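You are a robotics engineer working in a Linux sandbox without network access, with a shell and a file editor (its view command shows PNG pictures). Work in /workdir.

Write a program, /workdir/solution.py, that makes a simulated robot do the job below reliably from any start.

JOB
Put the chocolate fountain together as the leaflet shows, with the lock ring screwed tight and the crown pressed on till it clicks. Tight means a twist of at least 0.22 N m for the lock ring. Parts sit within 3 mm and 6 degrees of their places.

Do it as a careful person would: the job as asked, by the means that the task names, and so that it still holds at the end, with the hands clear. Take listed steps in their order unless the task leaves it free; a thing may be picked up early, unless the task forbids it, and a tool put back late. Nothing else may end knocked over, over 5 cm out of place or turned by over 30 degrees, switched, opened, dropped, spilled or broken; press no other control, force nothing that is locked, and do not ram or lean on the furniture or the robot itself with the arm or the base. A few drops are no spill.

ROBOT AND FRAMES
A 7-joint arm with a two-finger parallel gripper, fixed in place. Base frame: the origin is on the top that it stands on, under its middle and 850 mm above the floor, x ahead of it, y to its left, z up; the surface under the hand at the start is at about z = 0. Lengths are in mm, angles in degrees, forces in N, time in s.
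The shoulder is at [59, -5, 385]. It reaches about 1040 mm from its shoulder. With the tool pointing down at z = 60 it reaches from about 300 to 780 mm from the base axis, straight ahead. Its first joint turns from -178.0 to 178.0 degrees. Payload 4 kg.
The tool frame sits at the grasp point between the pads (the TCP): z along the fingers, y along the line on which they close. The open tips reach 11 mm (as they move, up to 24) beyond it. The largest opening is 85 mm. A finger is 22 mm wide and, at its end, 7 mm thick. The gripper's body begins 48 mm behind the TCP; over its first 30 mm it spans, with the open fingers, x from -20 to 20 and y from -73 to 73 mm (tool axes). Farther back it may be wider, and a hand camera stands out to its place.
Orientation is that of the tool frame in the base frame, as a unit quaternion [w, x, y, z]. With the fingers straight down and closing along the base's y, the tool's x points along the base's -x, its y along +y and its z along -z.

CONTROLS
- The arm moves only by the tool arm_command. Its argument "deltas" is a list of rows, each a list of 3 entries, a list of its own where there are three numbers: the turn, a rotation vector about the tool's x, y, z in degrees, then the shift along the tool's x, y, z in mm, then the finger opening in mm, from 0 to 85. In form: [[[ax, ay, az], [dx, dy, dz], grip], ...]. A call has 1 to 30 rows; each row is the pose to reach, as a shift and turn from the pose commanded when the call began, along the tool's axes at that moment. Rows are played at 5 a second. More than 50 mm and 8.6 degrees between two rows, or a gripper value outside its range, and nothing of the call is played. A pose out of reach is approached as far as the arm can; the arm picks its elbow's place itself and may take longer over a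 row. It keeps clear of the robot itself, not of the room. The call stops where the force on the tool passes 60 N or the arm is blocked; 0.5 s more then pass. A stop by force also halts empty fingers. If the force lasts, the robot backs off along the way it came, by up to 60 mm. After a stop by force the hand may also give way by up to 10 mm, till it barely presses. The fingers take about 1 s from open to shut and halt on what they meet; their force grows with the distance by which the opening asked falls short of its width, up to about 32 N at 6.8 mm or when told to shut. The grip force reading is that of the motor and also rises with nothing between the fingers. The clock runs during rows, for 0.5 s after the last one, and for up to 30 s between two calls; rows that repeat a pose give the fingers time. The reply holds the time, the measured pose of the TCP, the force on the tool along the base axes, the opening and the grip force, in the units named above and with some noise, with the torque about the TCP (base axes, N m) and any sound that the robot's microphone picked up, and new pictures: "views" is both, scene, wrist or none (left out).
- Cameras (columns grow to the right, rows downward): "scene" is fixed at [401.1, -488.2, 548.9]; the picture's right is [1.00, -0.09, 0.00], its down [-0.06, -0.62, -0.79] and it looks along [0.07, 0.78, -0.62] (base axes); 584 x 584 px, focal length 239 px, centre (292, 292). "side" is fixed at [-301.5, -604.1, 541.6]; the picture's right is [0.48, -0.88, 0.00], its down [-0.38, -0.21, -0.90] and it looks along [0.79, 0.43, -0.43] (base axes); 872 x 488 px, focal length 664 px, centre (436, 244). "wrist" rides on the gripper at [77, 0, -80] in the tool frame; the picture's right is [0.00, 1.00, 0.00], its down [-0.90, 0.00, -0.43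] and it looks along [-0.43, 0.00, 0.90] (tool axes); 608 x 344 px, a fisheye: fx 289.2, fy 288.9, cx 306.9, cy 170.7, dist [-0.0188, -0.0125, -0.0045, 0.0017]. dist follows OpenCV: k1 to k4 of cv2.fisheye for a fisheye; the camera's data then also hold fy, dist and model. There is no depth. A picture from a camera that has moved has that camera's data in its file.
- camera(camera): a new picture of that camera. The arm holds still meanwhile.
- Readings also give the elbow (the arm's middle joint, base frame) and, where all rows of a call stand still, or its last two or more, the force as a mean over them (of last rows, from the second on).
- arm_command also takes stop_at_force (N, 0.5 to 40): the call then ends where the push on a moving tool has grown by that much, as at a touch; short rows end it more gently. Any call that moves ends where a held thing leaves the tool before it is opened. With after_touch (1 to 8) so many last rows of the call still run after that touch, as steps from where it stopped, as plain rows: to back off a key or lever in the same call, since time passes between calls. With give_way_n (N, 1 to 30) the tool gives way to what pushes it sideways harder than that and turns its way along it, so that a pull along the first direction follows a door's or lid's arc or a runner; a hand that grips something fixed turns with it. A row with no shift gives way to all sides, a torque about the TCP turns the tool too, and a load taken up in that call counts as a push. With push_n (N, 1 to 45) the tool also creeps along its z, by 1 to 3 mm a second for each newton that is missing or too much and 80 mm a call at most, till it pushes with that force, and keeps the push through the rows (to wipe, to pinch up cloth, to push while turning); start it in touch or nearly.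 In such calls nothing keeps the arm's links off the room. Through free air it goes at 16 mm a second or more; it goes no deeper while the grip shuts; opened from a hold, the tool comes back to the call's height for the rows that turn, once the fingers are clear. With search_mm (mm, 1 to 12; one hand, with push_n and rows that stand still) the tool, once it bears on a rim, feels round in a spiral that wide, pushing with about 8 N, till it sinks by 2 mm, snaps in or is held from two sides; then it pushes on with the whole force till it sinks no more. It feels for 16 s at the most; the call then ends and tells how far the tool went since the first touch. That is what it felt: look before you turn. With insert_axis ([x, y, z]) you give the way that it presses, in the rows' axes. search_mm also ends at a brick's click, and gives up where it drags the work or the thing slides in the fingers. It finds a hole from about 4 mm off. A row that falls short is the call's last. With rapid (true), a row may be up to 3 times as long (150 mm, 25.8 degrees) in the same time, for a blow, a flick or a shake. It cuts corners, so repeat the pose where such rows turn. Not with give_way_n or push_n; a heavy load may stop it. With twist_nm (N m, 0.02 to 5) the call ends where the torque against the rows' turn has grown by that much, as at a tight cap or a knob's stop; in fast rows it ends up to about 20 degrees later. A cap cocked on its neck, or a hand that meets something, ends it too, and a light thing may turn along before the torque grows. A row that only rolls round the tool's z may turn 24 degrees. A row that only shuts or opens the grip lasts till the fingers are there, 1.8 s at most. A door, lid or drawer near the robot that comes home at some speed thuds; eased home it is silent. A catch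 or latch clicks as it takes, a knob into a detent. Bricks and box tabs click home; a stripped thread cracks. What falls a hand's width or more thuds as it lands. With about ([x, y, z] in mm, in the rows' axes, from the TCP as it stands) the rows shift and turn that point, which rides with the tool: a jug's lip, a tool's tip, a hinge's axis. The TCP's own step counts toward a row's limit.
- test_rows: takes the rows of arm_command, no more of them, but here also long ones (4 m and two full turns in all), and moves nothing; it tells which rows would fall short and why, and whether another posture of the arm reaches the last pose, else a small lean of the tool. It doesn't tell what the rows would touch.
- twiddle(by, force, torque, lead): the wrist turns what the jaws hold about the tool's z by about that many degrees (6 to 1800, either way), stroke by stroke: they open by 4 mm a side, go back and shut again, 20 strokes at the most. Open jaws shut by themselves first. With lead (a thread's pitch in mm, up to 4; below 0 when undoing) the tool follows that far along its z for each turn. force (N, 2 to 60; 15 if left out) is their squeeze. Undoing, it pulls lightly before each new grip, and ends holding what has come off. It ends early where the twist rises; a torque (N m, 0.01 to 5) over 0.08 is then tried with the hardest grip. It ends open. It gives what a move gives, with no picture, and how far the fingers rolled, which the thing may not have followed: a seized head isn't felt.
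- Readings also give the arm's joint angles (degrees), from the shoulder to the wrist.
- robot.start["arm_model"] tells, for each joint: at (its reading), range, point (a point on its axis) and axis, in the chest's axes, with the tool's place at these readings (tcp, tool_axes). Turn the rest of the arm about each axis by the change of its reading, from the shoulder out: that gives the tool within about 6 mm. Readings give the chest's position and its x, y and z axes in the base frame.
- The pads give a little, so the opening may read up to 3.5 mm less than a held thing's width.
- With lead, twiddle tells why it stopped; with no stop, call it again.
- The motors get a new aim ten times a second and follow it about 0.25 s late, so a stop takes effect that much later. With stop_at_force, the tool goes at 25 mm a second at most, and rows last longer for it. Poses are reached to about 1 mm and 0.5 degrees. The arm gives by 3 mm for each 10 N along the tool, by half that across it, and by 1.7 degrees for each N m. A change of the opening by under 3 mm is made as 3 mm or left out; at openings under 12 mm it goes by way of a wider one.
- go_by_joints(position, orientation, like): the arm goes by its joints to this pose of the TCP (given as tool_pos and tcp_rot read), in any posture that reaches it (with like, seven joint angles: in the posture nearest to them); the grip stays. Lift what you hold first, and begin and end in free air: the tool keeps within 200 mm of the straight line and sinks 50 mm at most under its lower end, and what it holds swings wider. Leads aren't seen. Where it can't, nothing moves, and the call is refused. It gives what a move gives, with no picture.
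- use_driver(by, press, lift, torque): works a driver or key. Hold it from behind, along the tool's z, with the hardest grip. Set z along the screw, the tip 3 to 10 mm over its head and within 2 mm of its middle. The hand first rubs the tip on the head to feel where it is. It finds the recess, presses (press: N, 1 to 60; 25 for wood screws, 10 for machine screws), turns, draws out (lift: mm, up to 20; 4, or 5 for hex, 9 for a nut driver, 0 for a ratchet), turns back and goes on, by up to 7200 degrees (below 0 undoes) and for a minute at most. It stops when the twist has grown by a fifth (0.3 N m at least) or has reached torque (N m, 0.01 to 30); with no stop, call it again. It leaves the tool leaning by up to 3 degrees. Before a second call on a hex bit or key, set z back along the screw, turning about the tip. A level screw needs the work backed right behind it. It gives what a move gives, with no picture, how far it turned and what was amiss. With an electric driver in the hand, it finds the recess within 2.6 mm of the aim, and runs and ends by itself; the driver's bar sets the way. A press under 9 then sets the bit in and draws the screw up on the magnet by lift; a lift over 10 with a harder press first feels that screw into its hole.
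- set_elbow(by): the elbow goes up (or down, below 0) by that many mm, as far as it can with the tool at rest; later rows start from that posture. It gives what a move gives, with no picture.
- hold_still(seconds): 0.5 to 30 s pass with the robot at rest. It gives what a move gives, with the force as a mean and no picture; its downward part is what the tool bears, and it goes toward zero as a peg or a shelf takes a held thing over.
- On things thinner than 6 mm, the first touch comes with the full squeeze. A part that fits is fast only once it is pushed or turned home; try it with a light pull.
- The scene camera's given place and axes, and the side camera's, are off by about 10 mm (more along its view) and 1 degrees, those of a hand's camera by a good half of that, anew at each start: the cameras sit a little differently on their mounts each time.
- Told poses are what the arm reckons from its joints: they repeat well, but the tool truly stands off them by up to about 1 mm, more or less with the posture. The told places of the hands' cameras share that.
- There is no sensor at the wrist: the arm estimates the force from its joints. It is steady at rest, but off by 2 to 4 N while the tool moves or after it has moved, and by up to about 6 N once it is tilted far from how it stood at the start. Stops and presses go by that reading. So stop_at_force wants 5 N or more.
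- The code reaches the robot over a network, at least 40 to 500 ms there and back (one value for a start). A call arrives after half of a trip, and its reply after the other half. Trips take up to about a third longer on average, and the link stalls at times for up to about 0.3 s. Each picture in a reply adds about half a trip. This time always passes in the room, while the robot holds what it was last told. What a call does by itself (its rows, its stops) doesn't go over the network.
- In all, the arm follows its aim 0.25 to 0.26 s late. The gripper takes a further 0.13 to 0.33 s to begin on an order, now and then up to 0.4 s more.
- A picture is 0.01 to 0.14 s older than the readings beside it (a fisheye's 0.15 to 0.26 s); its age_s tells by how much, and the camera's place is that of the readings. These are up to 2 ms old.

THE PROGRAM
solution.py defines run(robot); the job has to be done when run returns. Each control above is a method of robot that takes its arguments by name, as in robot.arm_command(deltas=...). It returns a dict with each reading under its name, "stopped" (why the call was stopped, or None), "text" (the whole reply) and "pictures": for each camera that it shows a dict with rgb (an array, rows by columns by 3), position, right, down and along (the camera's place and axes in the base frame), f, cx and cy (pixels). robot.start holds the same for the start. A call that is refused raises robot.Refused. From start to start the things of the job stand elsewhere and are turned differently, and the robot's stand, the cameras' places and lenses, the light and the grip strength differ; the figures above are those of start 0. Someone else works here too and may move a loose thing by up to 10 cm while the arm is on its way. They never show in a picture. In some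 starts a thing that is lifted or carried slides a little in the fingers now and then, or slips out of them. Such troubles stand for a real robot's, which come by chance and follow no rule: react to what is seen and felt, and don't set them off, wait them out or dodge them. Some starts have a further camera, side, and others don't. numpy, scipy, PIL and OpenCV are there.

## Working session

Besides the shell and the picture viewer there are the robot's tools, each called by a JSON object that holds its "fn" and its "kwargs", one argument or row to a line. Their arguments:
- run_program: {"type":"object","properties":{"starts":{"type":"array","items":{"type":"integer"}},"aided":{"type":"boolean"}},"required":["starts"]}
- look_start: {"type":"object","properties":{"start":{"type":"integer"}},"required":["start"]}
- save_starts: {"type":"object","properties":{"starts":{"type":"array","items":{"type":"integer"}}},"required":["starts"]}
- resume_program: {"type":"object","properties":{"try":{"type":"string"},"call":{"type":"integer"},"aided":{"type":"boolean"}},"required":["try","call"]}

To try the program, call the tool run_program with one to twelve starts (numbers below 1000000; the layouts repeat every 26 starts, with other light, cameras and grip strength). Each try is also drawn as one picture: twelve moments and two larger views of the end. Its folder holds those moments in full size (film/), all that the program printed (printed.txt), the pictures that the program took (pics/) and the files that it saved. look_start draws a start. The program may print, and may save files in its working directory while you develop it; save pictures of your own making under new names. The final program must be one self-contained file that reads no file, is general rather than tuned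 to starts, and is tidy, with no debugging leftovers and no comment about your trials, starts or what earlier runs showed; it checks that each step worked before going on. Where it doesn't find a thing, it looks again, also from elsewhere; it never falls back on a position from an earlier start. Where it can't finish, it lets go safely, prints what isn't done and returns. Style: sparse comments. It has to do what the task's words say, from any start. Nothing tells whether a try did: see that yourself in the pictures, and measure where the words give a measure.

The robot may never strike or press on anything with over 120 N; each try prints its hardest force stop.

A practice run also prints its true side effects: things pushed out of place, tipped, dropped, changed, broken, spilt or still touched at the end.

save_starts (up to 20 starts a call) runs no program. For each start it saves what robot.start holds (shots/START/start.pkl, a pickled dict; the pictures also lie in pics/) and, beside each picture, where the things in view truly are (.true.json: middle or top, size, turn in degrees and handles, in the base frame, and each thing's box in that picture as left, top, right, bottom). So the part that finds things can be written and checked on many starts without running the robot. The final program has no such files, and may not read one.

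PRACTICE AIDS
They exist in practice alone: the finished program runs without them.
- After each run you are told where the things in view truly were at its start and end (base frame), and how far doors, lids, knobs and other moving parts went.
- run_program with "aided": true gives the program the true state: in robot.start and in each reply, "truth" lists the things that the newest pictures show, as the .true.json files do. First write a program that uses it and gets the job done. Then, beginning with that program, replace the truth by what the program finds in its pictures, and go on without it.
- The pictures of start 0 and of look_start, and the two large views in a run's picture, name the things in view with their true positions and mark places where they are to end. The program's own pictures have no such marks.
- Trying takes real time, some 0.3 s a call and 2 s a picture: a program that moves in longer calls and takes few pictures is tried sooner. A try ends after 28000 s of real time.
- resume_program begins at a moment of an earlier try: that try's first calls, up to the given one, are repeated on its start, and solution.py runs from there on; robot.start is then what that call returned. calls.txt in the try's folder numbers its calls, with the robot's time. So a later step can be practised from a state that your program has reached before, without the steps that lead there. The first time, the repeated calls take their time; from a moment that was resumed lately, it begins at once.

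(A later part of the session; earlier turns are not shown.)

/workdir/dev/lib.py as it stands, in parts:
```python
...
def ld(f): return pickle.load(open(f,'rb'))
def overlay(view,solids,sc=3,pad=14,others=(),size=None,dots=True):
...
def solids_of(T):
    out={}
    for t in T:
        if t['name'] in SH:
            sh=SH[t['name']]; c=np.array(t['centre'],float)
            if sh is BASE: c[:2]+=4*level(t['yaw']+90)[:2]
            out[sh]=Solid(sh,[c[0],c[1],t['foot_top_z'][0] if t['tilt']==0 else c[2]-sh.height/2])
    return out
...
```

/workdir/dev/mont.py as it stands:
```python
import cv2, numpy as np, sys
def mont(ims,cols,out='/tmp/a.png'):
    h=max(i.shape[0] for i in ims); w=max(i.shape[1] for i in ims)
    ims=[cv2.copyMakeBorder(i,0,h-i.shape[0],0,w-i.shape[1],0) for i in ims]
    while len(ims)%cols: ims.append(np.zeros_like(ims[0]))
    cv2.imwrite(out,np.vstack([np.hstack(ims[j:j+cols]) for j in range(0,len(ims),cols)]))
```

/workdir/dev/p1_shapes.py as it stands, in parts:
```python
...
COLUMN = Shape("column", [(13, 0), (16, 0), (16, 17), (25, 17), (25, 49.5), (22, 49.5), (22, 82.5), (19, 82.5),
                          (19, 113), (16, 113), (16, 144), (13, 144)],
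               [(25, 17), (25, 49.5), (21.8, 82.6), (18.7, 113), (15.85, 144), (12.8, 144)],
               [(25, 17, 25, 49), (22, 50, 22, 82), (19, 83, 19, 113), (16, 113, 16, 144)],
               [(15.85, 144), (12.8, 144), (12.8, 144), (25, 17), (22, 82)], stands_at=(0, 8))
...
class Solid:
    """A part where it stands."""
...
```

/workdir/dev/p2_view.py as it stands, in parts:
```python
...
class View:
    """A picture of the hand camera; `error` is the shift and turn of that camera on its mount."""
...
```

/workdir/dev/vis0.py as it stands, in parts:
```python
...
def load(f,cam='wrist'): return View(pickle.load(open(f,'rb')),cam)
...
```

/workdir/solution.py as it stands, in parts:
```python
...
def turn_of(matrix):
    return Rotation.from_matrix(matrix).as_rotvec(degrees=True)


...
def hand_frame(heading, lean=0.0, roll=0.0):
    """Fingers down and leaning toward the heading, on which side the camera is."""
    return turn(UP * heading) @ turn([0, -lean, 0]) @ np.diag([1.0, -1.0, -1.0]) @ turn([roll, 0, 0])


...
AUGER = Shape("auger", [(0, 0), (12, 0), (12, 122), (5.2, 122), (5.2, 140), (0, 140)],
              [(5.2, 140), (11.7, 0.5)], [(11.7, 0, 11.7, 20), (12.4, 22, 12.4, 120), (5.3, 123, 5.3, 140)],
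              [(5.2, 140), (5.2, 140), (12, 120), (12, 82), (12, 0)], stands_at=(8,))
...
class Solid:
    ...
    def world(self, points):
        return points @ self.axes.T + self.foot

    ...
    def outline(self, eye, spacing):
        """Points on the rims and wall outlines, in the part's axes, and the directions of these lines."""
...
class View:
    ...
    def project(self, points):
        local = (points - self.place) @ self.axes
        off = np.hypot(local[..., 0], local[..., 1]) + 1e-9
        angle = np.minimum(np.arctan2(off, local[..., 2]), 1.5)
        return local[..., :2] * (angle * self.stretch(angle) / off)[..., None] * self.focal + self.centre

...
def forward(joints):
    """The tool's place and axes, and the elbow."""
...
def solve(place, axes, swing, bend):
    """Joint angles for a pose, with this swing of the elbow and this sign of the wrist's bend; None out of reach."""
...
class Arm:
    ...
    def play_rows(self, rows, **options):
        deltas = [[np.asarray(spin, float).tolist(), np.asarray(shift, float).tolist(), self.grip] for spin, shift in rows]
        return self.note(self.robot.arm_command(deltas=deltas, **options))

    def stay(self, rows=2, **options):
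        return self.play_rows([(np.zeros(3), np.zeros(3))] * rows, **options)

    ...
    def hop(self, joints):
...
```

```bash
cd /workdir/dev; cat p6_room.py dbg.py lib.py
```

```text
# ---------------------------------------------------------------- reach and clearance

SHOULDER = np.array([60.0, 0.0, 384.8])
UPPER_ARM, FOREARM, HAND = 420.8, 314.3, 309.5
JOINT_LOW = np.array([-170, -122, -170, 12, -172, -115, -172])
JOINT_HIGH = np.array([170, 122, 170, 143, 172, 115, 172])
HAND_BALLS = np.array([(0, 0, -112, 45), (0, 0, -150, 48), (0, 0, -200, 48), (0, 0, -255, 50), (0, 0, -309, 55),
                       (80, 15, -92, 26), (80, -15, -92, 26), (60, 30, -145, 24), (60, -30, -145, 24),
                       (-47, 0, -95, 26)], float)


def swivel(about_z, about_y):
    return turn([0, 0, about_z]) @ turn([0, about_y, 0])


def forward(joints):
    """The tool's place and axes, and the elbow."""
    upper = swivel(joints[0], joints[1])
    fore = upper @ swivel(-joints[2], joints[3])
    axes = fore @ swivel(-joints[4], joints[5]) @ turn([0, 0, 180 - joints[6]])
    elbow = SHOULDER + upper[:, 2] * UPPER_ARM
    return elbow + fore[:, 2] * FOREARM + axes[:, 2] * HAND, axes, elbow


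def solve(place, axes, swing, bend):
    """Joint angles for a pose, with this swing of the elbow and this sign of the wrist's bend; None out of reach."""
    wrist = place - axes[:, 2] * HAND - SHOULDER
    cosine = (wrist @ wrist - UPPER_ARM ** 2 - FOREARM ** 2) / (2 * UPPER_ARM * FOREARM)
    if abs(cosine) > 1:
        return None
    fold = math.degrees(math.acos(cosine))
    lower = swivel(-swing, fold)
    x, y, z = UP * UPPER_ARM + lower[:, 2] * FOREARM
    out = wrist[:2] @ wrist[:2] - y * y
    if out < 0:
        return None
    first = math.degrees(math.atan2(wrist[1], wrist[0]) - math.atan2(y, out ** 0.5))
    second = math.degrees(math.atan2(out ** 0.5, wrist[2]) - math.atan2(x, z))
    rest = (swivel(first, second) @ lower).T @ axes
    last = np.degrees([-math.atan2(bend * rest[1, 2], bend * rest[0, 2]), bend * math.acos(np.clip(rest[2, 2], -1, 1)),
                       -math.atan2(-bend * rest[2, 1], bend * rest[2, 0])])
    return (np.array([first, second, swing, fold, *last]) + 180) % 360 - 180


def play(joints):
    """How far the joints are from their limits."""
    return -1.0 if joints is None else min((joints - JOINT_LOW).min(), (JOINT_HIGH - joints).min())


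def body_of(gap, held=None):
    """Balls, as rows of centre and radius in the tool frame, that stand for the hand and what it holds."""
    points = [(block[:, None] + block).reshape(-1, 3) / 2 for block in finger_blocks(gap)]
    if held:
        points += [held.world(np.array([level(angle) * r + UP * z for angle in range(0, 360, 20)
                                        for r, z in held.shape.section]))]
    points = np.unique(np.vstack(points).round(), axis=0)
    return np.vstack([np.column_stack([points, np.zeros(len(points))]), HAND_BALLS])


def block(*faces):
    """A convex obstacle, from faces given as (outward normal, point)."""
    normals = unit([normal for normal, _ in faces])
    return normals, (normals * [point for _, point in faces]).sum(1)


def box(low, high):
    return block(*[(-way, low) for way in np.eye(3)], *[(way, high) for way in np.eye(3)])


def leaflet_blocks(points):
    """The leaflet, a printed sheet that leans back, and the wall with its shelf behind it."""
    pick = np.random.default_rng(0)
    sheet = points[:0]
    for _ in range(300 if len(points) > 20 else 0):
        a, b, c = points[pick.choice(len(points), 3, replace=False)]
        normal = unit(np.cross(b - a, c - a) + 1e-9)
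        on_it = points[np.abs((points - a) @ normal) < 5]
        if 0.2 < abs(normal[2]) < 0.8 and len(on_it) > len(sheet):
            sheet = on_it
    if len(sheet) < 20:
        return None
    middle = sheet.mean(0)
    normal = np.linalg.svd(sheet - middle, full_matrices=False)[2][2]
    normal *= np.sign(normal[2])
    across = unit(np.cross(UP, normal))
    rising = np.cross(normal, across)
    seen = np.percentile((sheet - middle) @ across, [0.5, 99.5])
    ends = [middle + across * min(seen[0], seen[1] - 425), middle + across * max(seen[1], seen[0] + 425)]
    tops = [end + rising * (270 - end[2]) / rising[2] for end in ends]
    back = np.array([0, -np.sign(normal[1]), 0])
    wall = max(tops, key=lambda top: top @ back) + back * 10
    return [block((normal, middle), (-across, ends[0]), (across, ends[1]), (UP, tops[0])),
            block((-back, wall), (UP, UP * 320))]


class Room:
    """What the hand has to keep clear of. Until it has been seen, that is all below the hand's starting level."""

    def __init__(self, start):
        self.parts = {}
        self.blocks = [block((UP, UP * 320))]
        cameras = [picture["position"] for name, picture in start["pictures"].items() if name != "wrist"]
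        self.fixed = [box(np.subtract(place, 20), np.add(place, 20)) for place in cameras]
        self.fixed += [box((-110, -125, 0), (120, 205, 100)), box((-110, 130, 0), (-50, 190, 900))]
        self.posts = [(*SHOULDER[:2], 55, 440)]

    def furnish(self, points):
        for part in self.parts.values():
            points = points[np.linalg.norm((points - part.foot)[:, :2], axis=1) > part.shape.radius + 10]
        self.blocks = leaflet_blocks(points) or [box(point - 25, point + 25) for point in points[::3]]
        # The auger's holder is at one end of the parts; tall things of other use stand beyond it.
        holder = self.parts[AUGER].foot
        outward = np.array([np.sign(holder[0] - self.parts[BASE].foot[0]), 0, 0])
        self.blocks.append(block((-outward, holder + outward * 58), (UP, UP * 145)))
        self.posts.append((*holder[:2], 110, 30))

    def clearance(self, joints, body, skip=()):
        place, axes, elbow = forward(joints)
        wrist = place - axes[:, 2] * HAND
        centres = np.vstack([body[:, :3] @ axes.T + place, np.linspace(wrist, elbow, 5)])
        radii = np.concatenate([body[:, 3], np.full(5, 52)])
        posts = np.array(self.posts + [(*part.at(z)[:2], r, part.at(z)[2] + r * math.hypot(*part.axis[:2]))
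                                       for part in self.parts.values() if part.shape not in skip
                                       for r, z in part.shape.section])
        aside = np.linalg.norm(centres[:, None, :2] - posts[:, :2], axis=-1) - posts[:, 2]
        above = centres[:, 2:] - posts[:, 3]
        gaps = [(np.hypot(aside.clip(0), above.clip(0)) + np.maximum(aside, above).clip(None, 0)).min(1)]
        gaps += [(centres @ normals.T - offsets).max(1) for normals, offsets in self.blocks + self.fixed]
        gaps.append(centres[:, 2] + 20 * (radii == 0))
        return (np.min(gaps, 0) - radii).min()

    def posture(self, place, axes, rises, body, skip=(), near=None):
        """The best joint angles for a pose, and what they cost, if the hand can also go up from it by `rises`."""
        best = math.inf, None
        for swing in (0, 20, -20, 40, -40, 65, -65):
            for bend in (1, -1):
                joints = solve(place, axes, swing, bend)
                if play(joints) < 0:
                    continue
                way = [joints] + [solve(place + UP * rise, axes, swing, bend) for rise in rises]
                ease = min(map(play, way))
                if ease >= 0 and np.ptp(way, axis=0).max() < 70:
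                    stretched = max(0, 22 - min(abs(q[5]) for q in way))
                    cost = max(0, 20 - ease) ** 2 / 10 + stretched ** 2 / 5 + abs(swing) / 8 + (bend < 0) * 3
                    cost += (joints[4] ** 2 + joints[6] ** 2) / 5000
                    cost += 0 if near is None else np.abs(joints - near).max() / 15
                    best = min(best, (cost, joints), key=lambda option: option[0])
            if best[0] < abs(swing) / 8:
                break
        if best[1] is None:
            return best
        room = self.clearance(best[1], body, skip)
        return (best[0] + max(0, 25 - room) ** 2 / 8, best[1]) if room > 2 else (math.inf, None)

    def route(self, start, goal, body, skip=(), lowest=0.0):
        """Joint angles along a way that goes up, across and down, no higher than it has to."""
        ends = [(joints, *forward(joints)[:2]) for joints in (start, goal)]
        heights = np.arange(max(lowest, min(place[2] for _, place, _ in ends)), 480, 20)
        lifts = [[straight(joints, place + UP * max(0, height - place[2]), axes) for joints, place, axes in ends]
                 for height in heights]
        for margin, arch in ((20, None), (20, 0), (20, 12), (20, 25), (8, None), (8, 0), (8, 20), (8, 40)):
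            for rise, fall in lifts:
                if arch is None:
                    way = straight(rise[-1], *forward(fall[-1])[:2], fall[-1][2])
                    if np.abs(way[-1] - fall[-1]).max() > 1:
                        continue
                else:
                    way = np.linspace(rise[-1], fall[-1], 9 + int(np.abs(fall[-1] - rise[-1]).max() / 4))
                    way[:, 1] -= arch * np.sin(np.linspace(0, np.pi, len(way)))
                if all(self.clearance(joints, body, skip) > margin for joints in way):
                    return [rise, way, fall[::-1]]
        raise Trouble("there is no clear way for the arm")


def straight(joints, to_place, to_axes, swing=None):
    """Joint angles along a straight move from this posture, as far as the arm can follow it."""
    place, axes, _ = forward(joints)
    shift, spin, sway = to_place - place, turn_of(to_axes @ axes.T), 0 if swing is None else swing - joints[2]
    count = 1 + int(max(np.linalg.norm(shift) / 20, np.linalg.norm(spin) / 5, abs(sway) / 5))
    way = [joints]
    for share in np.arange(1, count + 1) / count:
        step = solve(place + shift * share, turn(spin * share) @ axes, joints[2] + sway * share, np.sign(joints[5]))
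        if step is None or play(step) < min(0, play(joints)) - 0.1 or np.abs(step - way[-1]).max() > 22:
            break
        way.append(step)
    return np.array(way)


# ================= debugging wrapper (not part of the final program)
import pickle as _pk, time as _tm, traceback as _tb
np.set_printoptions(suppress=True, precision=1, linewidth=200)
_SKIP = ('time','tool_pos','tcp_rot','contact_force','torque','finger_gap','grip_force','joint angles','elbow','chest position','chest axes','mean force',"joints allow a turn about the tool's z of")
_state = dict(n=0, views=[], job=None, truth={})
class _Spy:
    def __init__(s, r): s._r = r; s.start = r.start; s.Refused = r.Refused
    def __getattr__(s, name):
        def call(**kw):
            try: r = getattr(s._r, name)(**kw)
            except s.Refused as e:
                _state['n'] += 1; print('   REFUSED', name, e); raise
            _state['n'] += 1
            for t in r.get('truth', []): _state['truth'][t['name']] = t
            extra = ' | '.join(l for l in r['text'].split('\n') if l.split(':')[0] not in _SKIP)
            if 'wrist' in r.get('pictures', {}): extra = ''
            o = {k: v for k, v in kw.items() if k not in ('deltas', 'position', 'orientation', 'like', 'insert_axis')}
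            print(f"   #{_state['n']} {name[:5]} {len(kw.get('deltas', []))} {o or ''} t{r['time']} p{r.get('tool_pos')} F{r.get('contact_force')} gap {r.get('finger_gap')} q3 {r.get('joint angles',[0]*3)[2]} {extra[:300]}")
            return r
        return call
def _wrap(owner, name, show=None):
    f = getattr(owner, name)
    def g(self, *a, **k):
        print(f"> {name} {' '.join(x.name for x in a if isinstance(x, Shape))}")
        out = f(self, *a, **k)
        if show: print('  ', name, '=', show(self, out, *a))
        return out
    setattr(owner, name, g)
def _s(p): return f"{p.shape.name} foot {p.foot} tilt {p.axis[:2]*57.3}"
_fit0, _tog0, _look0 = fit, fit_together, Job.look
def fit(views, solid, *a, **k):
    f = _fit0(views, solid, *a, **k)
    if _state['job'].parts and len(views) <= 2 and len(_state['views']) > 14 and not _state.get('quiet'):
        print(f"     fit v{[v.index for v in views]} {_s(f.solid)} moved {f.solid.foot - solid.foot} sup {f.support:.2f} n {f.count}")
        _state['views'][views[-1].index]['fits'].append((f.solid.shape.name, f.solid.foot, f.solid.axis, f.support))
    return f
def fit_together(view, solids, *a, **k):
    shift, sup = _tog0(view, solids, *a, **k)
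    print(f"     together v{view.index} base {solids[0].foot + shift} moved {shift} sup {sup:.2f}")
    _state['views'][view.index]['stack'] = [(s.shape.name, s.foot + shift, s.axis) for s in solids]
    return shift, sup
_id0 = identify
def identify(*a, **k):
    _state['quiet'] = True
    out = _id0(*a, **k); _state['quiet'] = False
    print('     identify', [_s(p) for p in out.values()] if len(out) < 4 else len(out))
    return out
def _look(self):
    v = _look0(self); v.index = len(_state['views']); r = dict(self.arm.reading)
    _state['views'].append(dict(reading=r, error=self.error.copy(), fits=[], stack=[], call=_state['n']))
    if self.held and r.get('truth'):
        print('     truth', [(t['name'], t['centre'], t['tilt'], t['foot_top_z']) for t in r['truth'] if self.held.shape.name.split()[0] in t['name']])
    return v
Job.look = _look
for _n in [n for n in vars(Job) if n in 'take put_on search screw_ring press_crown recover tighten set_down find_fountain'.split()]: _wrap(Job, _n)
_wrap(Job, 'survey', lambda j, o: f"{np.round(j.error,2).tolist()} " + '; '.join(f'{p.shape.name} {p.foot}' for p in j.parts.values()))
_wrap(Job, 'plan_grasp', lambda j, o, *a: o)
_wrap(Job, 'lower', lambda j, o, shape, origin: (o, round(j.held_height(origin) - STEPS[shape].seat, 1) if j.held else None))
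_init0 = Job.__init__
def _init(self, robot): _init0(self, robot); _state['job'] = self
Job.__init__ = _init
_tinit = Trouble.__init__
def _ti(self, *a): print('!! TROUBLE', *a); Exception.__init__(self, *a)
Trouble.__init__ = _ti
_run0 = run
def run(robot):
    t0 = _tm.process_time()
    try: _run0(_Spy(robot))
    except Exception: print(_tb.format_exc()[-900:])
    finally:
        _pk.dump(_state['views'], open('views.pkl', 'wb'))
        print('cpu', round(_tm.process_time() - t0), 'views', len(_state['views']))
        print('\n' * 3 + ' ' * 3000)
import sys, glob, pickle, time, os
sys.path.insert(0,'/workdir/dev')
from mont import mont
for _f in sorted(glob.glob('/workdir/dev/p[0-9]*_*.py')):
    exec(compile(open(_f).read(),_f,'exec'))
np.set_printoptions(suppress=True,precision=2,linewidth=170)
def ld(f): return pickle.load(open(f,'rb'))
def overlay(view,solids,sc=3,pad=14,others=(),size=None,dots=True):
    P=[]
    for s in solids:
        pts,_=seen_outline(view,s,[o for o in list(solids)+list(others) if o is not s]); P.append(view.project(s.world(pts)))
    P=np.vstack(P)
    if len(P)==0: return np.zeros((50,50,3),np.uint8)
    lo=np.maximum(P.min(0)-pad,0).astype(int); hi=np.minimum(P.max(0)+pad,[607,343]).astype(int)
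    if size: sc=size/max(hi-lo)
    im=(255*(view.rgb[lo[1]:hi[1],lo[0]:hi[0],::-1]/255.)**0.75).astype(np.uint8)
    im=cv2.resize(im,None,fx=sc,fy=sc,interpolation=cv2.INTER_CUBIC)
    if dots:
        for p in P: cv2.circle(im,tuple(np.round(((p-lo+0.5)*sc-0.5)*8).astype(int)),8,(0,0,255),-1,cv2.LINE_AA,3)
    return im
SH={'fountain base':BASE,'fountain basin':BASIN,'lock ring':RING,'fountain auger':AUGER,'fountain column':COLUMN,'large fountain tier':LARGE,'medium fountain tier':MEDIUM,'small fountain tier':SMALL,'fountain crown':CROWN}
def true_solids(s):
    T={}
    for f in glob.glob(f'/workdir/shots/{s%26}/pics/*.true.json'):
        import json
        J=json.load(open(f)); J=J if isinstance(J,list) else J.get('things',J)
        for t in J: T[t['name']]=t
    return solids_of(T.values())
def solids_of(T):
    out={}
    for t in T:
        if t['name'] in SH:
            sh=SH[t['name']]; c=np.array(t['centre'],float)
            if sh is BASE: c[:2]+=4*level(t['yaw']+90)[:2]
            out[sh]=Solid(sh,[c[0],c[1],t['foot_top_z'][0] if t['tilt']==0 else c[2]-sh.height/2])
    return out
def rzmap(pairs,rs,zs,others=()):
    """pairs: (view, solid); support of each circle, visibility from the solid"""
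    a=np.linspace(0,2*np.pi,72,endpoint=False); e=np.stack([np.cos(a),np.sin(a),0*a],-1)
    S=np.zeros((len(zs),len(rs)))
    for v,s in pairs:
        g=np.log(v.colour.mean(2)+25); gx=cv2.Sobel(g,cv2.CV_32F,1,0,ksize=3)/8; gy=cv2.Sobel(g,cv2.CV_32F,0,1,ksize=3)/8
        for i,z in enumerate(zs):
            uv=v.project(s.world(rs[:,None,None]*e+UP*z)); t=unit(np.roll(uv,-1,1)-np.roll(uv,1,1))
            A=v.sample(gx,uv,cv2.INTER_CUBIC); B=v.sample(gy,uv,cv2.INTER_CUBIC); gn=A*t[...,1]-B*t[...,0]; gt=A*t[...,0]+B*t[...,1]
            S[i]+=(np.sqrt(np.maximum(gn**2-2*gt**2,0)+1e-4)**0.5*v.shows(uv)).mean(1)
    return S/len(pairs)
def rzshow(S,rs,zs,sh,sc=8,n=10):
    from scipy.ndimage import maximum_filter
    d=rs[1]-rs[0]; m=(S==maximum_filter(S,size=(int(3/d)|1,int(1.5/d)|1))); I=np.argwhere(m); I=I[np.argsort(-S[m])][:n]
    print(sh.name,[(round(float(rs[j]),1),round(float(zs[i]),1),round(float(S[i,j])*1000)) for i,j in I])
    im=cv2.applyColorMap((255*(S-S.min())/(S.max()-S.min())).astype(np.uint8)[::-1],cv2.COLORMAP_VIRIDIS)
    im=cv2.resize(im,None,fx=sc*d,fy=sc*d,interpolation=cv2.INTER_CUBIC)
    P=np.column_stack([(sh.section[:,0]-rs[0]+d/2)*sc,(zs[-1]-sh.section[:,1]+d/2)*sc]).astype(np.int32)
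    cv2.polylines(im,[P],True,(0,0,255),1)
    return im
def bundle(groups,e,zsig=0.001,span=0):
    """groups: list of (views, solid)"""
    def arrange(v):
        out=[]
        for k,(V,s) in enumerate(groups):
            m=s.moved(v[6+3*k:9+3*k])
            for w in V: w.mount(e+v[:6]); out.append((w,m))
        return out
    v,sup,n=align(arrange,[4,4,4,.5,.5,.5]+[3,3,zsig]*len(groups)); arrange(v)
    return e+v[:6],[s.moved(v[6+3*k:9+3*k]) for k,(V,s) in enumerate(groups)],sup
def refine(pairs,extra=(),walls=()):
    sh=pairs[0][1].shape; out=[]
    import copy
    for kind,item in [('rim',r) for r in list(sh.rims)+list(extra)]+[('wall',w) for w in list(sh.walls)+list(walls)]:
        one=copy.copy(sh); one.rims=np.array([item] if kind=='rim' else []).reshape(-1,2); one.walls=np.array([item] if kind=='wall' else []).reshape(-1,4)
        if kind=='wall': one.rims=np.array([[0.01,-500]])
        def arrange(v):
            o=[]
            for view,s in pairs:
                m=Solid(one,s.foot+s.axis*v[1],s.axis); k=1+v[0]/item[0]; base=m.axes.copy()
                m.world=lambda P,m=m,k=k: (P*[k,k,1])@m.axes.T+m.foot
                m.hides=lambda P,eye,m=m,k=k,s=s: s.hides(s.world(m.local(P)/[k,k,1]),eye)
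                o.append((view,m))
            return o
        v,sup,n=align(arrange,[2,3 if kind=='rim' else 0.01])
        print(f'   {sh.name} {kind} {np.array(item)} -> dr {v[0]:.2f} dz {v[1]:.2f}  support {sup:.2f} n {n}')
def survey_of(s): return ld(glob.glob(f'/workdir/runs/01[79]_start{s}/survey.pkl')[0])
STARTS=[0,1,2,3,4,5,6,7,8,9,10,11,12,13,14]
```

```bash
cd /workdir/runs/020_start0; ls; grep -n "take column" printed.txt | head; awk '/take column/{f=1} f' printed.txt | cut -c1-260 | head -120
```

```text
calls.txt
film
film.png
pics
printed.txt
solution.py
views.pkl
218:> take column
> take column
> plan_grasp 
   plan_grasp = ((150, 42, 0), array([ -23. ,   42.1,   40. ,  123. ,   -4.4,   59.9, -142.9]))
   #166 go_by 0  t348.6 p[316.8, -197.1, 259.5] F[2.0, -0.1, -1.2] gap 36.7 q3 14.0 
   #167 go_by 0  t350.1 p[211.6, -186.5, 251.6] F[1.7, -0.2, -0.1] gap 36.7 q3 29.0 
   #168 go_by 0  t351.4 p[105.4, -176.7, 245.1] F[2.0, 0.5, 0.0] gap 36.7 q3 40.7 
   #169 go_by 0  t352.5 p[106.8, -176.0, 204.9] F[0.2, -0.3, 1.7] gap 36.7 q3 40.8 
   #170 arm_c 1  t353.9 p[106.6, -175.9, 204.5] F[0.0, -0.3, 1.8] gap 57.6 q3 40.8 
   #171 arm_c 1 {'views': 'wrist'} t354.7 p[106.6, -175.9, 204.5] F[-0.1, -0.4, 1.9] gap 57.6 q3 40.8 
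     fit v[28] column foot [  99.4 -173.2    8.8] tilt [0.  0.1] moved [-0.1 -1.   0.5] sup 0.50 n 245
   #172 arm_c 11 {'stop_at_force': 8} t357.6 p[106.1, -177.1, 149.9] F[0.8, -0.5, 1.6] gap 57.6 q3 37.0 
   #173 arm_c 1 {'views': 'wrist'} t358.4 p[106.1, -177.1, 150.3] F[0.9, -0.6, 1.5] gap 57.6 q3 37.1 
     fit v[29] column foot [  99.9 -173.3    9.3] tilt [0.  0.1] moved [ 0.5 -0.1  0.5] sup 0.66 n 205
     fit v[28, 29] column foot [ 100.2 -172.6    9.7] tilt [-0.1 -0.1] moved [0.8 0.5 1. ] sup 0.58 n 471
   #174 arm_c 1  t359.3 p[107.3, -177.3, 151.2] F[-0.3, 0.0, 0.6] gap 57.6 q3 37.1 
   #175 arm_c 1  t360.1 p[107.3, -177.0, 151.7] F[0.5, 0.3, 0.4] gap 57.6 q3 37.0 
   #176 arm_c 1  t360.9 p[107.0, -177.0, 151.7] F[0.4, 0.2, 0.6] gap 57.6 q3 37.0 
   #177 arm_c 1  t362.5 p[107.0, -177.0, 151.7] F[0.2, 0.1, 0.6] gap 31.9 q3 37.0 
   #178 arm_c 2  t363.5 p[107.0, -177.0, 151.7] F[0.3, 0.2, 0.8] gap 31.9 q3 37.0 
   #179 arm_c 4  t364.9 p[106.9, -177.0, 163.6] F[0.4, 0.4, -0.9] gap 31.9 q3 38.1 
   #180 arm_c 4  t366.2 p[106.6, -177.2, 209.1] F[-0.1, 1.0, -2.8] gap 31.9 q3 41.2 
> put_on column
   #181 go_by 0  t368.6 p[106.5, -177.2, 329.5] F[0.7, 0.0, -2.6] gap 31.9 q3 43.0 
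   #182 go_by 0  t369.9 p[106.4, -177.5, 388.9] F[0.9, -0.5, -2.1] gap 31.9 q3 42.6 
   #183 go_by 0  t371.4 p[205.1, -185.3, 389.6] F[-1.5, 0.8, -1.5] gap 31.9 q3 30.8 
   #184 go_by 0  t372.9 p[303.2, -193.5, 388.7] F[-0.4, 0.8, -1.4] gap 31.9 q3 16.7 
   #185 go_by 0  t374.4 p[421.6, -203.3, 388.7] F[-0.4, 0.9, -1.8] gap 31.9 q3 3.5 
   #186 go_by 0  t375.3 p[440.8, -205.3, 389.2] F[-1.9, -0.1, -2.3] gap 31.9 q3 -0.4 
   #187 go_by 0  t376.2 p[440.5, -204.5, 371.8] F[-0.1, 0.0, 0.1] gap 31.9 q3 -0.2 
   #188 arm_c 1 {'views': 'wrist'} t377.0 p[440.4, -204.7, 372.3] F[0.0, 0.0, 0.1] gap 31.9 q3 -0.2 
     truth [('fountain column', [436.0, -210.0, 289.0], 0, [217.0, 361.0])]
     fit v[30] column foot [ 433.4 -211.3  229.1] tilt [0.6 0.1] moved [-1.8 -0.5 -1.2] sup 0.63 n 176
     together v30 base [ 435.8 -211.7    0.6] moved [ 0.2 -0.5  0.2] sup 0.77
   #189 arm_c 1  t377.9 p[441.5, -204.9, 373.7] F[-0.6, 0.2, -2.2] gap 31.9 q3 -0.2 
   #190 arm_c 1  t378.7 p[441.1, -206.2, 373.5] F[-0.4, 0.6, -2.4] gap 31.9 q3 -0.1 
   #191 arm_c 1  t379.5 p[441.3, -205.3, 374.1] F[0.4, -0.4, -2.7] gap 31.9 q3 -0.2 
   #192 arm_c 1 {'views': 'wrist'} t380.3 p[441.3, -205.3, 374.1] F[0.3, -0.5, -2.8] gap 31.9 q3 -0.2 
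     truth [('fountain column', [437.0, -210.0, 291.0], 1, [218.0, 363.0])]
     fit v[31] column foot [ 435.3 -210.7  230.7] tilt [ 0.1 -0.4] moved [-0.2  0.  -0.1] sup 0.69 n 177
     together v31 base [ 436.3 -212.4    0.7] moved [ 0.5 -0.7  0.1] sup 0.65
   #193 arm_c 1  t381.2 p[442.3, -204.9, 374.0] F[-0.1, -0.2, -2.3] gap 31.9 q3 -0.1 
   #194 arm_c 1  t382.1 p[442.2, -206.3, 373.9] F[-0.4, 1.1, -2.5] gap 31.9 q3 -0.1 
   #195 arm_c 1  t382.8 p[441.9, -206.1, 374.4] F[0.1, 0.1, -3.5] gap 31.9 q3 -0.2 
> lower column
   #196 arm_c 6 {'stop_at_force': 7} t384.6 p[442.2, -205.4, 348.8] F[1.1, 0.5, -0.4] gap 31.9 q3 0.2 
   #197 arm_c 8 {'stop_at_force': 6} t386.8 p[442.3, -205.1, 340.3] F[-0.3, -0.4, -0.6] gap 31.9 q3 0.3 
   #198 arm_c 25 {'stop_at_force': 6} t392.6 p[441.6, -205.0, 242.3] F[0.6, 0.5, -1.1] gap 31.9 q3 0.2 
   #199 arm_c 9 {'stop_at_force': 6} t394.7 p[441.7, -205.6, 233.4] F[-0.2, -0.1, 0.7] gap 31.9 q3 0.6 stopped in row 8: the force on the tool changed by as much as was asked; the commanded pose now lies on the row's line, as far along as the tool got
   #200 arm_c 2 {'search_mm': 3, 'push_n': 8} t411.9 p[442.4, -203.0, 232.0] F[-1.9, -0.5, 7.8] gap 31.9 q3 3.4 the tool went since the first touch: [0.6, 2.3, -1.5]
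   #201 arm_c 4 {'stop_at_force': 6} t413.3 p[443.2, -202.7, 231.9] F[-0.7, 0.3, -0.4] gap 31.9 q3 3.6 stopped in row 4: the force on the tool changed by as much as was asked; the commanded pose now lies on the row's line, as far along as the tool got
   #202 arm_c 2 {'search_mm': 3, 'push_n': 8} t430.5 p[443.1, -200.6, 230.4] F[-1.1, -1.0, 6.2] gap 31.9 q3 6.3 the tool went since the first touch: [0.7, 2.1, -1.5]
   #203 arm_c 3 {'stop_at_force': 6} t431.7 p[443.4, -200.7, 230.3] F[1.0, -0.5, 0.4] gap 31.9 q3 6.4 stopped in row 3: the force on the tool changed by as much as was asked; the commanded pose now lies on the row's line, as far along as the tool got
   #204 arm_c 2 {'search_mm': 3, 'push_n': 8} t448.9 p[445.8, -200.3, 228.4] F[-2.7, 1.1, 5.5] gap 30.7 q3 8.9 the tool went since the first touch: [2.2, 0.2, -1.7]
   #205 arm_c 2 {'stop_at_force': 6} t450.2 p[446.0, -200.6, 228.3] F[-0.1, 1.1, -0.5] gap 30.7 q3 9.0 stopped in row 2: the force on the tool changed by as much as was asked; the commanded pose now lies on the row's line, as far along as the tool got
   lower = (False, np.float64(6.3))
   #206 arm_c 15  t453.8 p[445.7, -200.4, 374.3] F[0.2, 0.1, -3.1] gap 30.7 q3 9.3 
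   #207 arm_c 1 {'views': 'wrist'} t454.6 p[445.6, -200.5, 373.8] F[0.0, 0.4, -3.0] gap 30.7 q3 9.3 
     truth [('fountain column', [438.0, -209.0, 296.0], 3, [223.0, 370.0])]
     fit v[32] column foot [ 440.4 -205.8  230.8] tilt [-0.2 -0.4] moved [0.9 1.  0.3] sup 0.63 n 181
     together v32 base [ 436.1 -211.9    0.7] moved [-0.2  0.5  0. ] sup 0.62
   #208 arm_c 1  t455.5 p[441.8, -206.2, 374.2] F[-0.1, 2.0, -1.7] gap 30.7 q3 9.6 
   #209 arm_c 1  t456.3 p[442.0, -205.3, 373.8] F[-0.2, 1.4, -1.6] gap 30.7 q3 9.6 
   #210 arm_c 1  t457.1 p[440.9, -205.3, 373.3] F[0.2, 0.9, -1.5] gap 30.7 q3 9.6 
   #211 arm_c 1 {'views': 'wrist'} t457.9 p[441.0, -205.3, 373.3] F[0.1, 0.7, -1.6] gap 30.7 q3 9.6 
     truth [('fountain column', [433.0, -214.0, 296.0], 3, [222.0, 370.0])]
     fit v[33] column foot [ 435.9 -212.   229.8] tilt [-0.3  0.4] moved [ 0.2 -0.3 -0.5] sup 0.66 n 178
     together v33 base [ 435.8 -211.7    0.7] moved [-0.3  0.2  0.1] sup 0.62
   #212 arm_c 1  t458.8 p[442.1, -206.6, 373.8] F[-0.5, 1.3, -2.8] gap 30.7 q3 9.5 
   #213 arm_c 1  t459.6 p[442.1, -205.4, 374.9] F[-0.1, 0.2, -3.2] gap 30.7 q3 9.5 
   #214 arm_c 1  t460.4 p[441.0, -206.3, 374.2] F[1.1, 0.2, -2.0] gap 30.7 q3 9.6 
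> lower column
   #215 arm_c 5 {'stop_at_force': 7} t462.3 p[442.3, -206.1, 352.4] F[-0.1, 0.0, 1.2] gap 30.7 q3 9.7 stopped in row 5: the force on the tool changed by as much as was asked; the commanded pose now lies on the row's line, as far along as the tool got
   lower = (False, np.float64(130.1))
   #216 arm_c 3  t463.4 p[442.2, -205.8, 374.2] F[0.2, 0.0, -4.3] gap 30.7 q3 10.0 
   #217 arm_c 1 {'views': 'wrist'} t464.2 p[442.2, -205.8, 373.9] F[0.0, 0.2, -4.6] gap 30.7 q3 10.0 
     truth [('fountain column', [434.0, -214.0, 296.0], 3, [223.0, 370.0])]
     fit v[34] column foot [ 435.9 -210.9  230.8] tilt [ 0.2 -0.4] moved [-0.2  0.   0.4] sup 0.69 n 181
     together v34 base [ 435.8 -211.9    0.8] moved [ 0.  -0.2  0.1] sup 0.61
   #218 arm_c 1  t465.1 p[440.9, -205.9, 374.7] F[0.4, 0.4, -2.4] gap 30.7 q3 10.2 
   #219 arm_c 1  t466.1 p[442.0, -205.9, 373.2] F[-0.4, -0.3, -0.9] gap 30.7 q3 10.2 
   #220 arm_c 1  t466.9 p[442.3, -205.1, 374.2] F[0.0, -0.6, -1.2] gap 30.7 q3 10.2 
> lower column
   #221 arm_c 6 {'stop_at_force': 7} t469.0 p[441.2, -205.8, 352.4] F[0.3, 1.0, 0.9] gap 30.7 q3 10.4 stopped in row 6: the force on the tool changed by as much as was asked; the commanded pose now lies on the row's line, as far along as the tool got
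   lower = (False, np.float64(130.5))
   #222 arm_c 3  t470.2 p[441.3, -205.4, 374.2] F[0.0, 0.1, -3.9] gap 30.7 q3 10.7 
   #223 arm_c 1 {'views': 'wrist'} t471.0 p[441.3, -205.4, 373.7] F[-0.2, -0.1, -4.0] gap 30.7 q3 10.7 
     truth [('fountain column', [434.0, -214.0, 296.0], 3, [222.0, 370.0])]
     fit v[35] column foot [ 436.6 -212.4  230.3] tilt [-0.5  0.2] moved [ 0.7 -0.6 -0.3] sup 0.68 n 177
     together v35 base [ 436.1 -211.9    0.9] moved [ 0.3 -0.   0.1] sup 0.60
   #224 arm_c 1  t471.9 p[442.6, -206.0, 374.1] F[-0.1, 0.8, -3.1] gap 30.7 q3 10.7 
   #225 arm_c 1  t472.7 p[441.1, -206.0, 375.0] F[0.5, 0.7, -3.5] gap 30.7 q3 10.7 
   #226 arm_c 1  t473.5 p[442.4, -205.0, 374.1] F[0.7, 0.2, -2.5] gap 30.7 q3 10.7 
> lower column
   #227 arm_c 5 {'stop_at_force': 7} t475.4 p[442.3, -206.0, 352.3] F[0.3, 1.5, 0.3] gap 30.7 q3 11.0 stopped in row 5: the force on the tool changed by as much as was asked; the commanded pose now lies on the row's line, as far along as the tool got
   lower = (False, np.float64(130.0))
   #228 arm_c 3  t476.6 p[441.7, -205.9, 374.8] F[-0.5, -0.8, -4.6] gap 30.7 q3 11.3 
!! TROUBLE the column does not go on
Traceback (most recent call last):
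  File "solution.py", line 1200, in run
    try: _run0(_Spy(robot))
         ~~~~~^^^^^^^^^^^^^
  File "solution.py", line 1130, in run
    Job(robot).build()
    ~~~~~~~~~~~~~~~~^^
  File "solution.py", line 1090, in build
    self.put_on(shape)
    ~~~~~~~~~~~^^^^^^^
  File "solution.py", line 1157, in g
    out = f(self, *a, **k)
  File "solution.py", line 1070, in put_on
    raise Trouble(f"the {shape.name} does not go on")
<run_path>.Trouble: the column does not go on

cpu 24 views 36



                                                                                                                                                                                                                                                                    
```

```bash
cd /workdir; cat > /tmp/t.py <<'E'
exec(open('/workdir/dev/lib.py').read())
V=ld('runs/020_start0/views.pkl')
for i in (28,29,30,31,32):
    r=V[i]['reading']
    print(i,r['tool_pos'],[(t['name'],t['centre'],t['foot_top_z'],t['tilt'],t.get('size')) for t in r['truth'] if 'column' in t['name'] or 'auger' in t['name']], V[i]['fits'])
ims=[]
for i in (28,29,30,32):
    v=View(V[i]['reading'],V[i]['error'])
    n,f,a,s=V[i]['fits'][0]
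    ims.append(overlay(v,[Solid(COLUMN,f,a)],size=600,pad=40))
mont(ims,2) if False else None
import inspect; print(inspect.getsource(mont))
H=max(i.shape[0] for i in ims); W=max(i.shape[1] for i in ims)
ims=[cv2.copyMakeBorder(i,0,H-i.shape[0],0,W-i.shape[1],0) for i in ims]
cv2.imwrite('/tmp/a.png',np.vstack([np.hstack(ims[:2]),np.hstack(ims[2:])]))
E
python3 /tmp/t.py; cat shots/0/pics/000_side.true.json | python3 -c "
import json,sys
J=json.load(sys.stdin); J=J if isinstance(J,list) else J.get('things',J)
for t in J: print(t['name'],t['centre'],t.get('size'),t['foot_top_z'])"
```

```text
28 [106.6, -175.9, 204.5] [('fountain auger', [436.0, -212.0, 148.0], [78.0, 218.0], 0, [24.0, 24.0, 140.0]), ('fountain column', [100.0, -173.0, 80.0], [8.0, 152.0], 0, [50.0, 50.0, 144.0])] [('column', array([  99.36, -173.17,    8.77]), array([0., 0., 1.]), np.float64(0.5048611066372982))]
29 [106.1, -177.1, 150.3] [('fountain auger', [436.0, -212.0, 148.0], [78.0, 218.0], 0, [24.0, 24.0, 140.0]), ('fountain column', [100.0, -173.0, 80.0], [8.0, 152.0], 0, [50.0, 50.0, 144.0])] [('column', array([  99.86, -173.31,    9.27]), array([0., 0., 1.]), np.float64(0.6609803221715865)), ('column', array([ 100.17, -172.64,    9.73]), array([-0., -0.,  1.]), np.float64(0.5767079026562919))]
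30 [440.4, -204.7, 372.3] [('fountain auger', [436.0, -212.0, 148.0], [78.0, 218.0], 0, [24.0, 24.0, 140.0]), ('fountain column', [436.0, -210.0, 289.0], [217.0, 361.0], 0, [50.0, 50.0, 144.0])] [('column', array([ 433.42, -211.32,  229.14]), array([0.01, 0.  , 1.  ]), np.float64(0.6284926999314634))]
31 [441.3, -205.3, 374.1] [('fountain auger', [436.0, -212.0, 148.0], [78.0, 218.0], 0, [24.0, 24.0, 140.0]), ('fountain column', [437.0, -210.0, 291.0], [218.0, 363.0], 1, [50.0, 50.0, 144.0])] [('column', array([ 435.29, -210.74,  230.73]), array([ 0.  , -0.01,  1.  ]), np.float64(0.6854698185365872))]
32 [445.6, -200.5, 373.8] [('fountain auger', [436.0, -212.0, 148.0], [78.0, 218.0], 0, [24.0, 24.0, 140.0]), ('fountain column', [438.0, -209.0, 296.0], [223.0, 370.0], 3, [50.0, 50.0, 144.0])] [('column', array([ 440.43, -205.8 ,  230.75]), array([-0.  , -0.01,  1.  ]), np.float64(0.6292051941342683))]
def mont(ims,cols,out='/tmp/a.png'):
    h=max(i.shape[0] for i in ims); w=max(i.shape[1] for i in ims)
    ims=[cv2.copyMakeBorder(i,0,h-i.shape[0],0,w-i.shape[1],0) for i in ims]
    while len(ims)%cols: ims.append(np.zeros_like(ims[0]))
    cv2.imwrite(out,np.vstack([np.hstack(ims[j:j+cols]) for j in range(0,len(ims),cols)]))

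fountain base [436.0, -216.0, 48.0] [146.0, 154.0, 95.0] [0.0, 95.0]
fountain basin [244.0, -194.0, 18.0] [182.0, 182.0, 36.0] [0.0, 36.0]
fountain auger [100.0, -263.0, 78.0] [24.0, 24.0, 140.0] [8.0, 148.0]
fountain column [100.0, -173.0, 80.0] [50.0, 50.0, 144.0] [8.0, 152.0]
large fountain tier [623.0, -203.0, 18.0] [124.0, 124.0, 32.0] [2.0, 34.0]
medium fountain tier [796.0, -299.0, 16.0] [100.0, 100.0, 29.0] [0.0, 32.0]
small fountain tier [712.0, 51.0, 14.0] [76.0, 76.0, 27.0] [0.0, 27.0]
lock ring [533.0, -74.0, 8.0] [58.0, 58.0, 14.0] [-1.0, 17.0]
fountain crown [767.0, -184.0, 12.0] [48.0, 48.0, 20.0] [2.0, 22.0]
fountain leaflet [392.0, 107.0, 133.0] [420.0, 193.0, 265.0] [0.0, 265.0]
```

View /tmp/a.png

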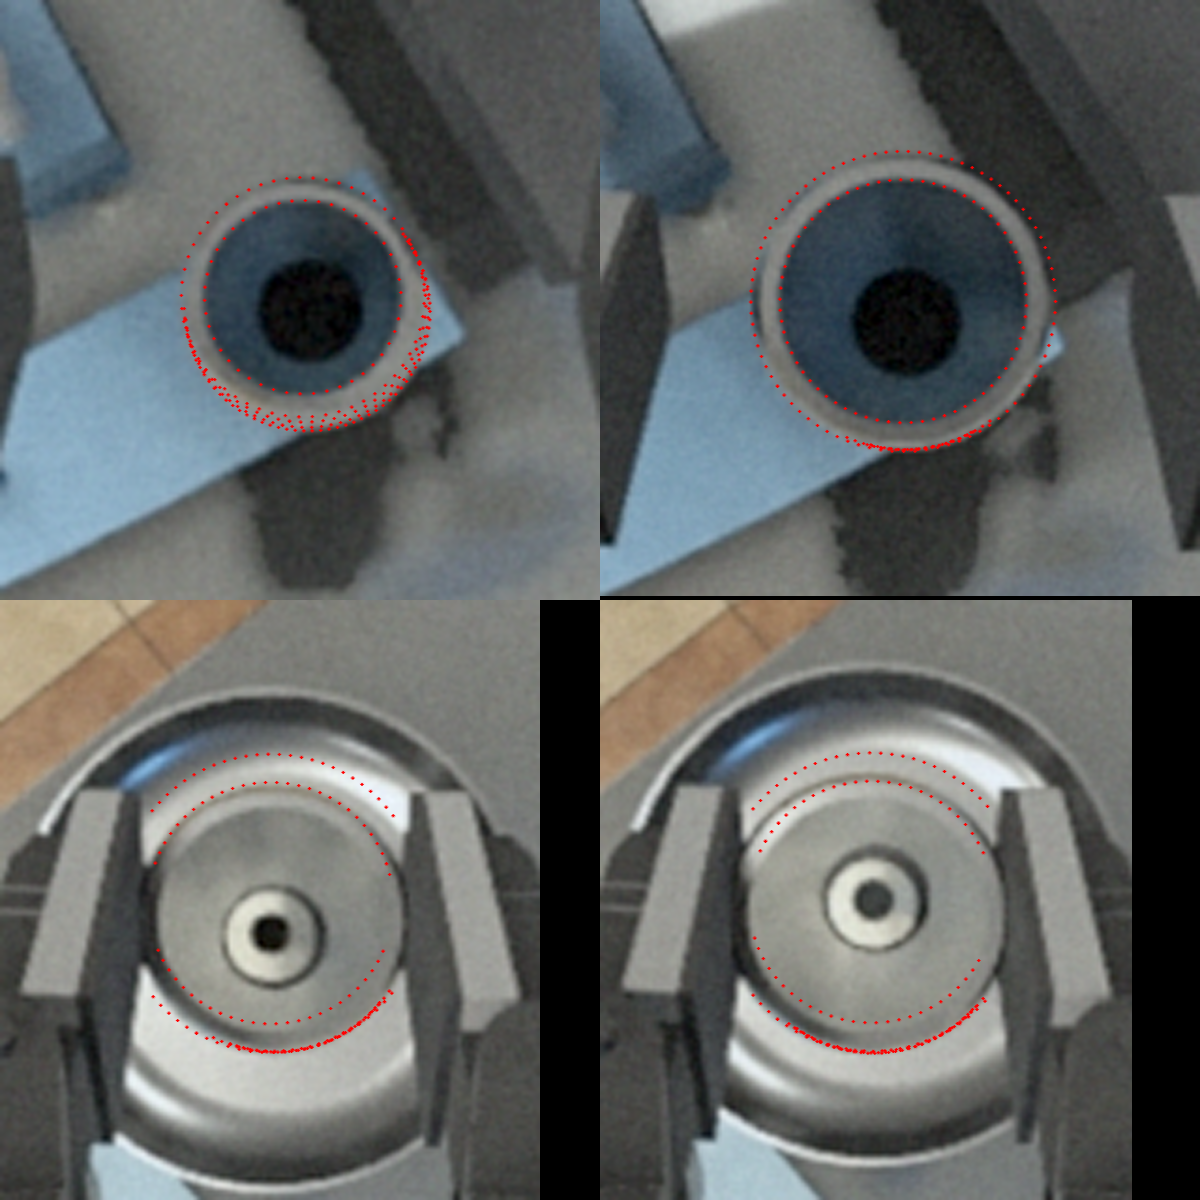

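```bash
cd /workdir; sed -n '186,198p' runs/020_start0/calls.txt | cut -c1-420; ls -la --time-style=full-iso runs/019_start*/printed.txt runs/020_start*/printed.txt runs/019_start*/solution.py runs/020_start*/solution.py | cut -c30-; cat > /tmp/t.py <<'E'
exec(open('/workdir/dev/lib.py').read())
V=ld('runs/020_start2/views.pkl')
i=23
r=V[i]['reading']
v=View(r,V[i]['error'])
T=solids_of(r['truth']); print(r['tool_pos'],v.place,[(s.shape.name,s.foot) for s in T.values()], V[i]['fits'])
im=v.rgb[...,::-1].copy(); im[v.free==0]//=2
im=cv2.resize(im,None,fx=2,fy=2)
s=Solid(AUGER,V[i]['fits'][0][1])
P=v.project(s.world(s.outline(v.place,2)[0]))
for p in P: cv2.circle(im,tuple((p*2).astype(int)),1,(0,0,255),-1)
cv2.imwrite('/tmp/a.png',im)
E
python3 /tmp/t.py
```

```text
186 377.0 s arm_command
187 377.9 s arm_command
188 378.7 s arm_command
189 379.5 s arm_command
190 380.3 s arm_command
191 381.2 s arm_command
192 382.1 s arm_command
193 382.8 s arm_command
194 384.6 s arm_command
195 386.8 s arm_command
196 392.6 s arm_command
197 394.7 s arm_command
198 411.9 s arm_command
0 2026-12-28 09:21:41.482786546 +0000 runs/019_start1/printed.txt
1 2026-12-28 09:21:40.933691989 +0000 runs/019_start1/solution.py
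0 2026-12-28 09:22:15.762738713 +0000 runs/019_start10/printed.txt
1 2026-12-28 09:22:15.235549514 +0000 runs/019_start10/solution.py
0 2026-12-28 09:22:17.957206192 +0000 runs/019_start11/printed.txt
1 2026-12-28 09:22:17.401490035 +0000 runs/019_start11/solution.py
0 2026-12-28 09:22:18.129976252 +0000 runs/019_start12/printed.txt
1 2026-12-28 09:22:17.554358286 +0000 runs/019_start12/solution.py
0 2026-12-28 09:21:04.345284309 +0000 runs/019_start14/printed.txt
1 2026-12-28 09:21:03.676148089 +0000 runs/019_start14/solution.py
0 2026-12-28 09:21:04.665397640 +0000 runs/019_start3/printed.txt
1 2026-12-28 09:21:04.034581178 +0000 runs/019_start3/solution.py
0 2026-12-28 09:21:40.928149451 +0000 runs/019_start4/printed.txt
1 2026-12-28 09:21:40.373583782 +0000 runs/019_start4/solution.py
0 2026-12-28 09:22:17.196150776 +0000 runs/019_start5/printed.txt
1 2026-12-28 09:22:16.601010533 +0000 runs/019_start5/solution.py
0 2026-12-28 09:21:41.687258514 +0000 runs/019_start6/printed.txt
1 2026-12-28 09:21:41.179119884 +0000 runs/019_start6/solution.py
0 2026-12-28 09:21:04.446513503 +0000 runs/019_start7/printed.txt
1 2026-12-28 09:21:03.893402666 +0000 runs/019_start7/solution.py
0 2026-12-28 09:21:41.664149477 +0000 runs/019_start8/printed.txt
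1 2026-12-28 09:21:41.103903789 +0000 runs/019_start8/solution.py
0 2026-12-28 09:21:04.447505543 +0000 runs/019_start9/printed.txt
1 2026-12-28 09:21:03.809875951 +0000 runs/019_start9/solution.py
3 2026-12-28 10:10:48.860257195 +0000 runs/020_start0/printed.txt
4 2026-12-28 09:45:26.204987036 +0000 runs/020_start0/solution.py
0 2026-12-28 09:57:39.896228359 +0000 runs/020_start2/printed.txt
4 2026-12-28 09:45:27.895795145 +0000 runs/020_start2/solution.py
[942.9, 111.4, 212.7] [943.43 116.21 336.19] [('base', array([617.,  20.,   0.])), ('basin', array([617.,  20.,  70.])), ('auger', array([950., 113.,   8.])), ('column', array([759., -97.,   0.])), ('large tier', array([438.,  83.,   2.])), ('medium tier', array([277., 118.,   2.])), ('small tier', array([ 327., -148.,    0.])), ('lock ring', array([617.,  20.,  73.])), ('crown', array([376., -24.,   2.]))] [('auger', array([948.14, 119.47,   7.74]), array([-0., -0.,  1.]), np.float64(0.23125459518127858))]
```

View /tmp/a.png

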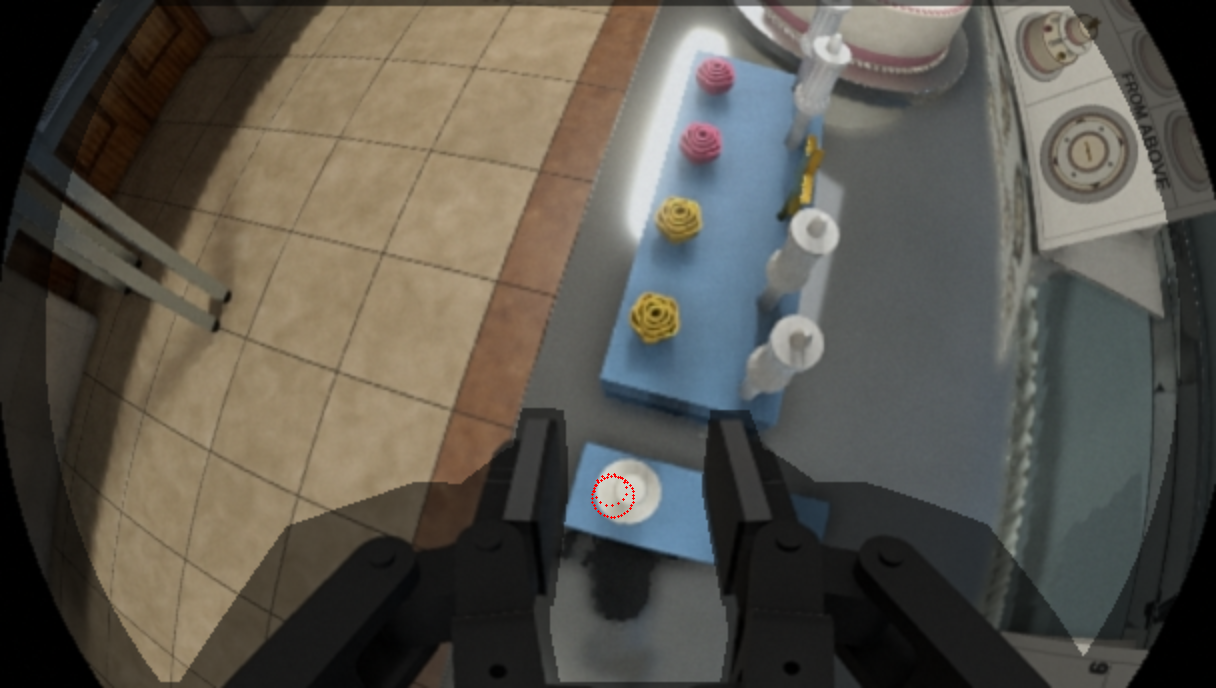

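```bash
cd /workdir; cat > dev/ex12.py <<'E'

def run(robot):
    arm = Arm(robot)
    rng = np.random.default_rng(1)
    for goal, axes in (([440, -205, 370], hand_frame(-20, 45)), ([560, 20, 340], hand_frame(30, 0))):
        goal = np.array(goal, float)
        arm.hop(solve(goal, axes, 0, 1))
        P, A = forward(solve(goal, axes, 0, 1))[:2]
        def err(): return f"{np.round(arm.place-P,1).tolist()}{np.round(turn_of(arm.axes@A.T),2).tolist()}"
        out = [err()]
        for k in range(3): arm.stay(1); out.append(err())
        print('hop', *out)
        for k in range(10):
            d = np.array([*rng.normal(0, 1.0, 2), -3 * (k >= 4)])
            n = 1 if k < 4 else 3
            arm.play_rows([(np.zeros(3), A.T @ d * j / n) for j in range(1, n + 1)], **({'stop_at_force': 7} if k >= 7 else {})); P = P + d
            out = [err()]
            for j in range(2): arm.stay(2); out.append(err())
            print(np.round(d, 1), *out)
E
cat dev/p[0-9]_*.py dev/ex12.py > solution.py
```

```text
(no output)
```

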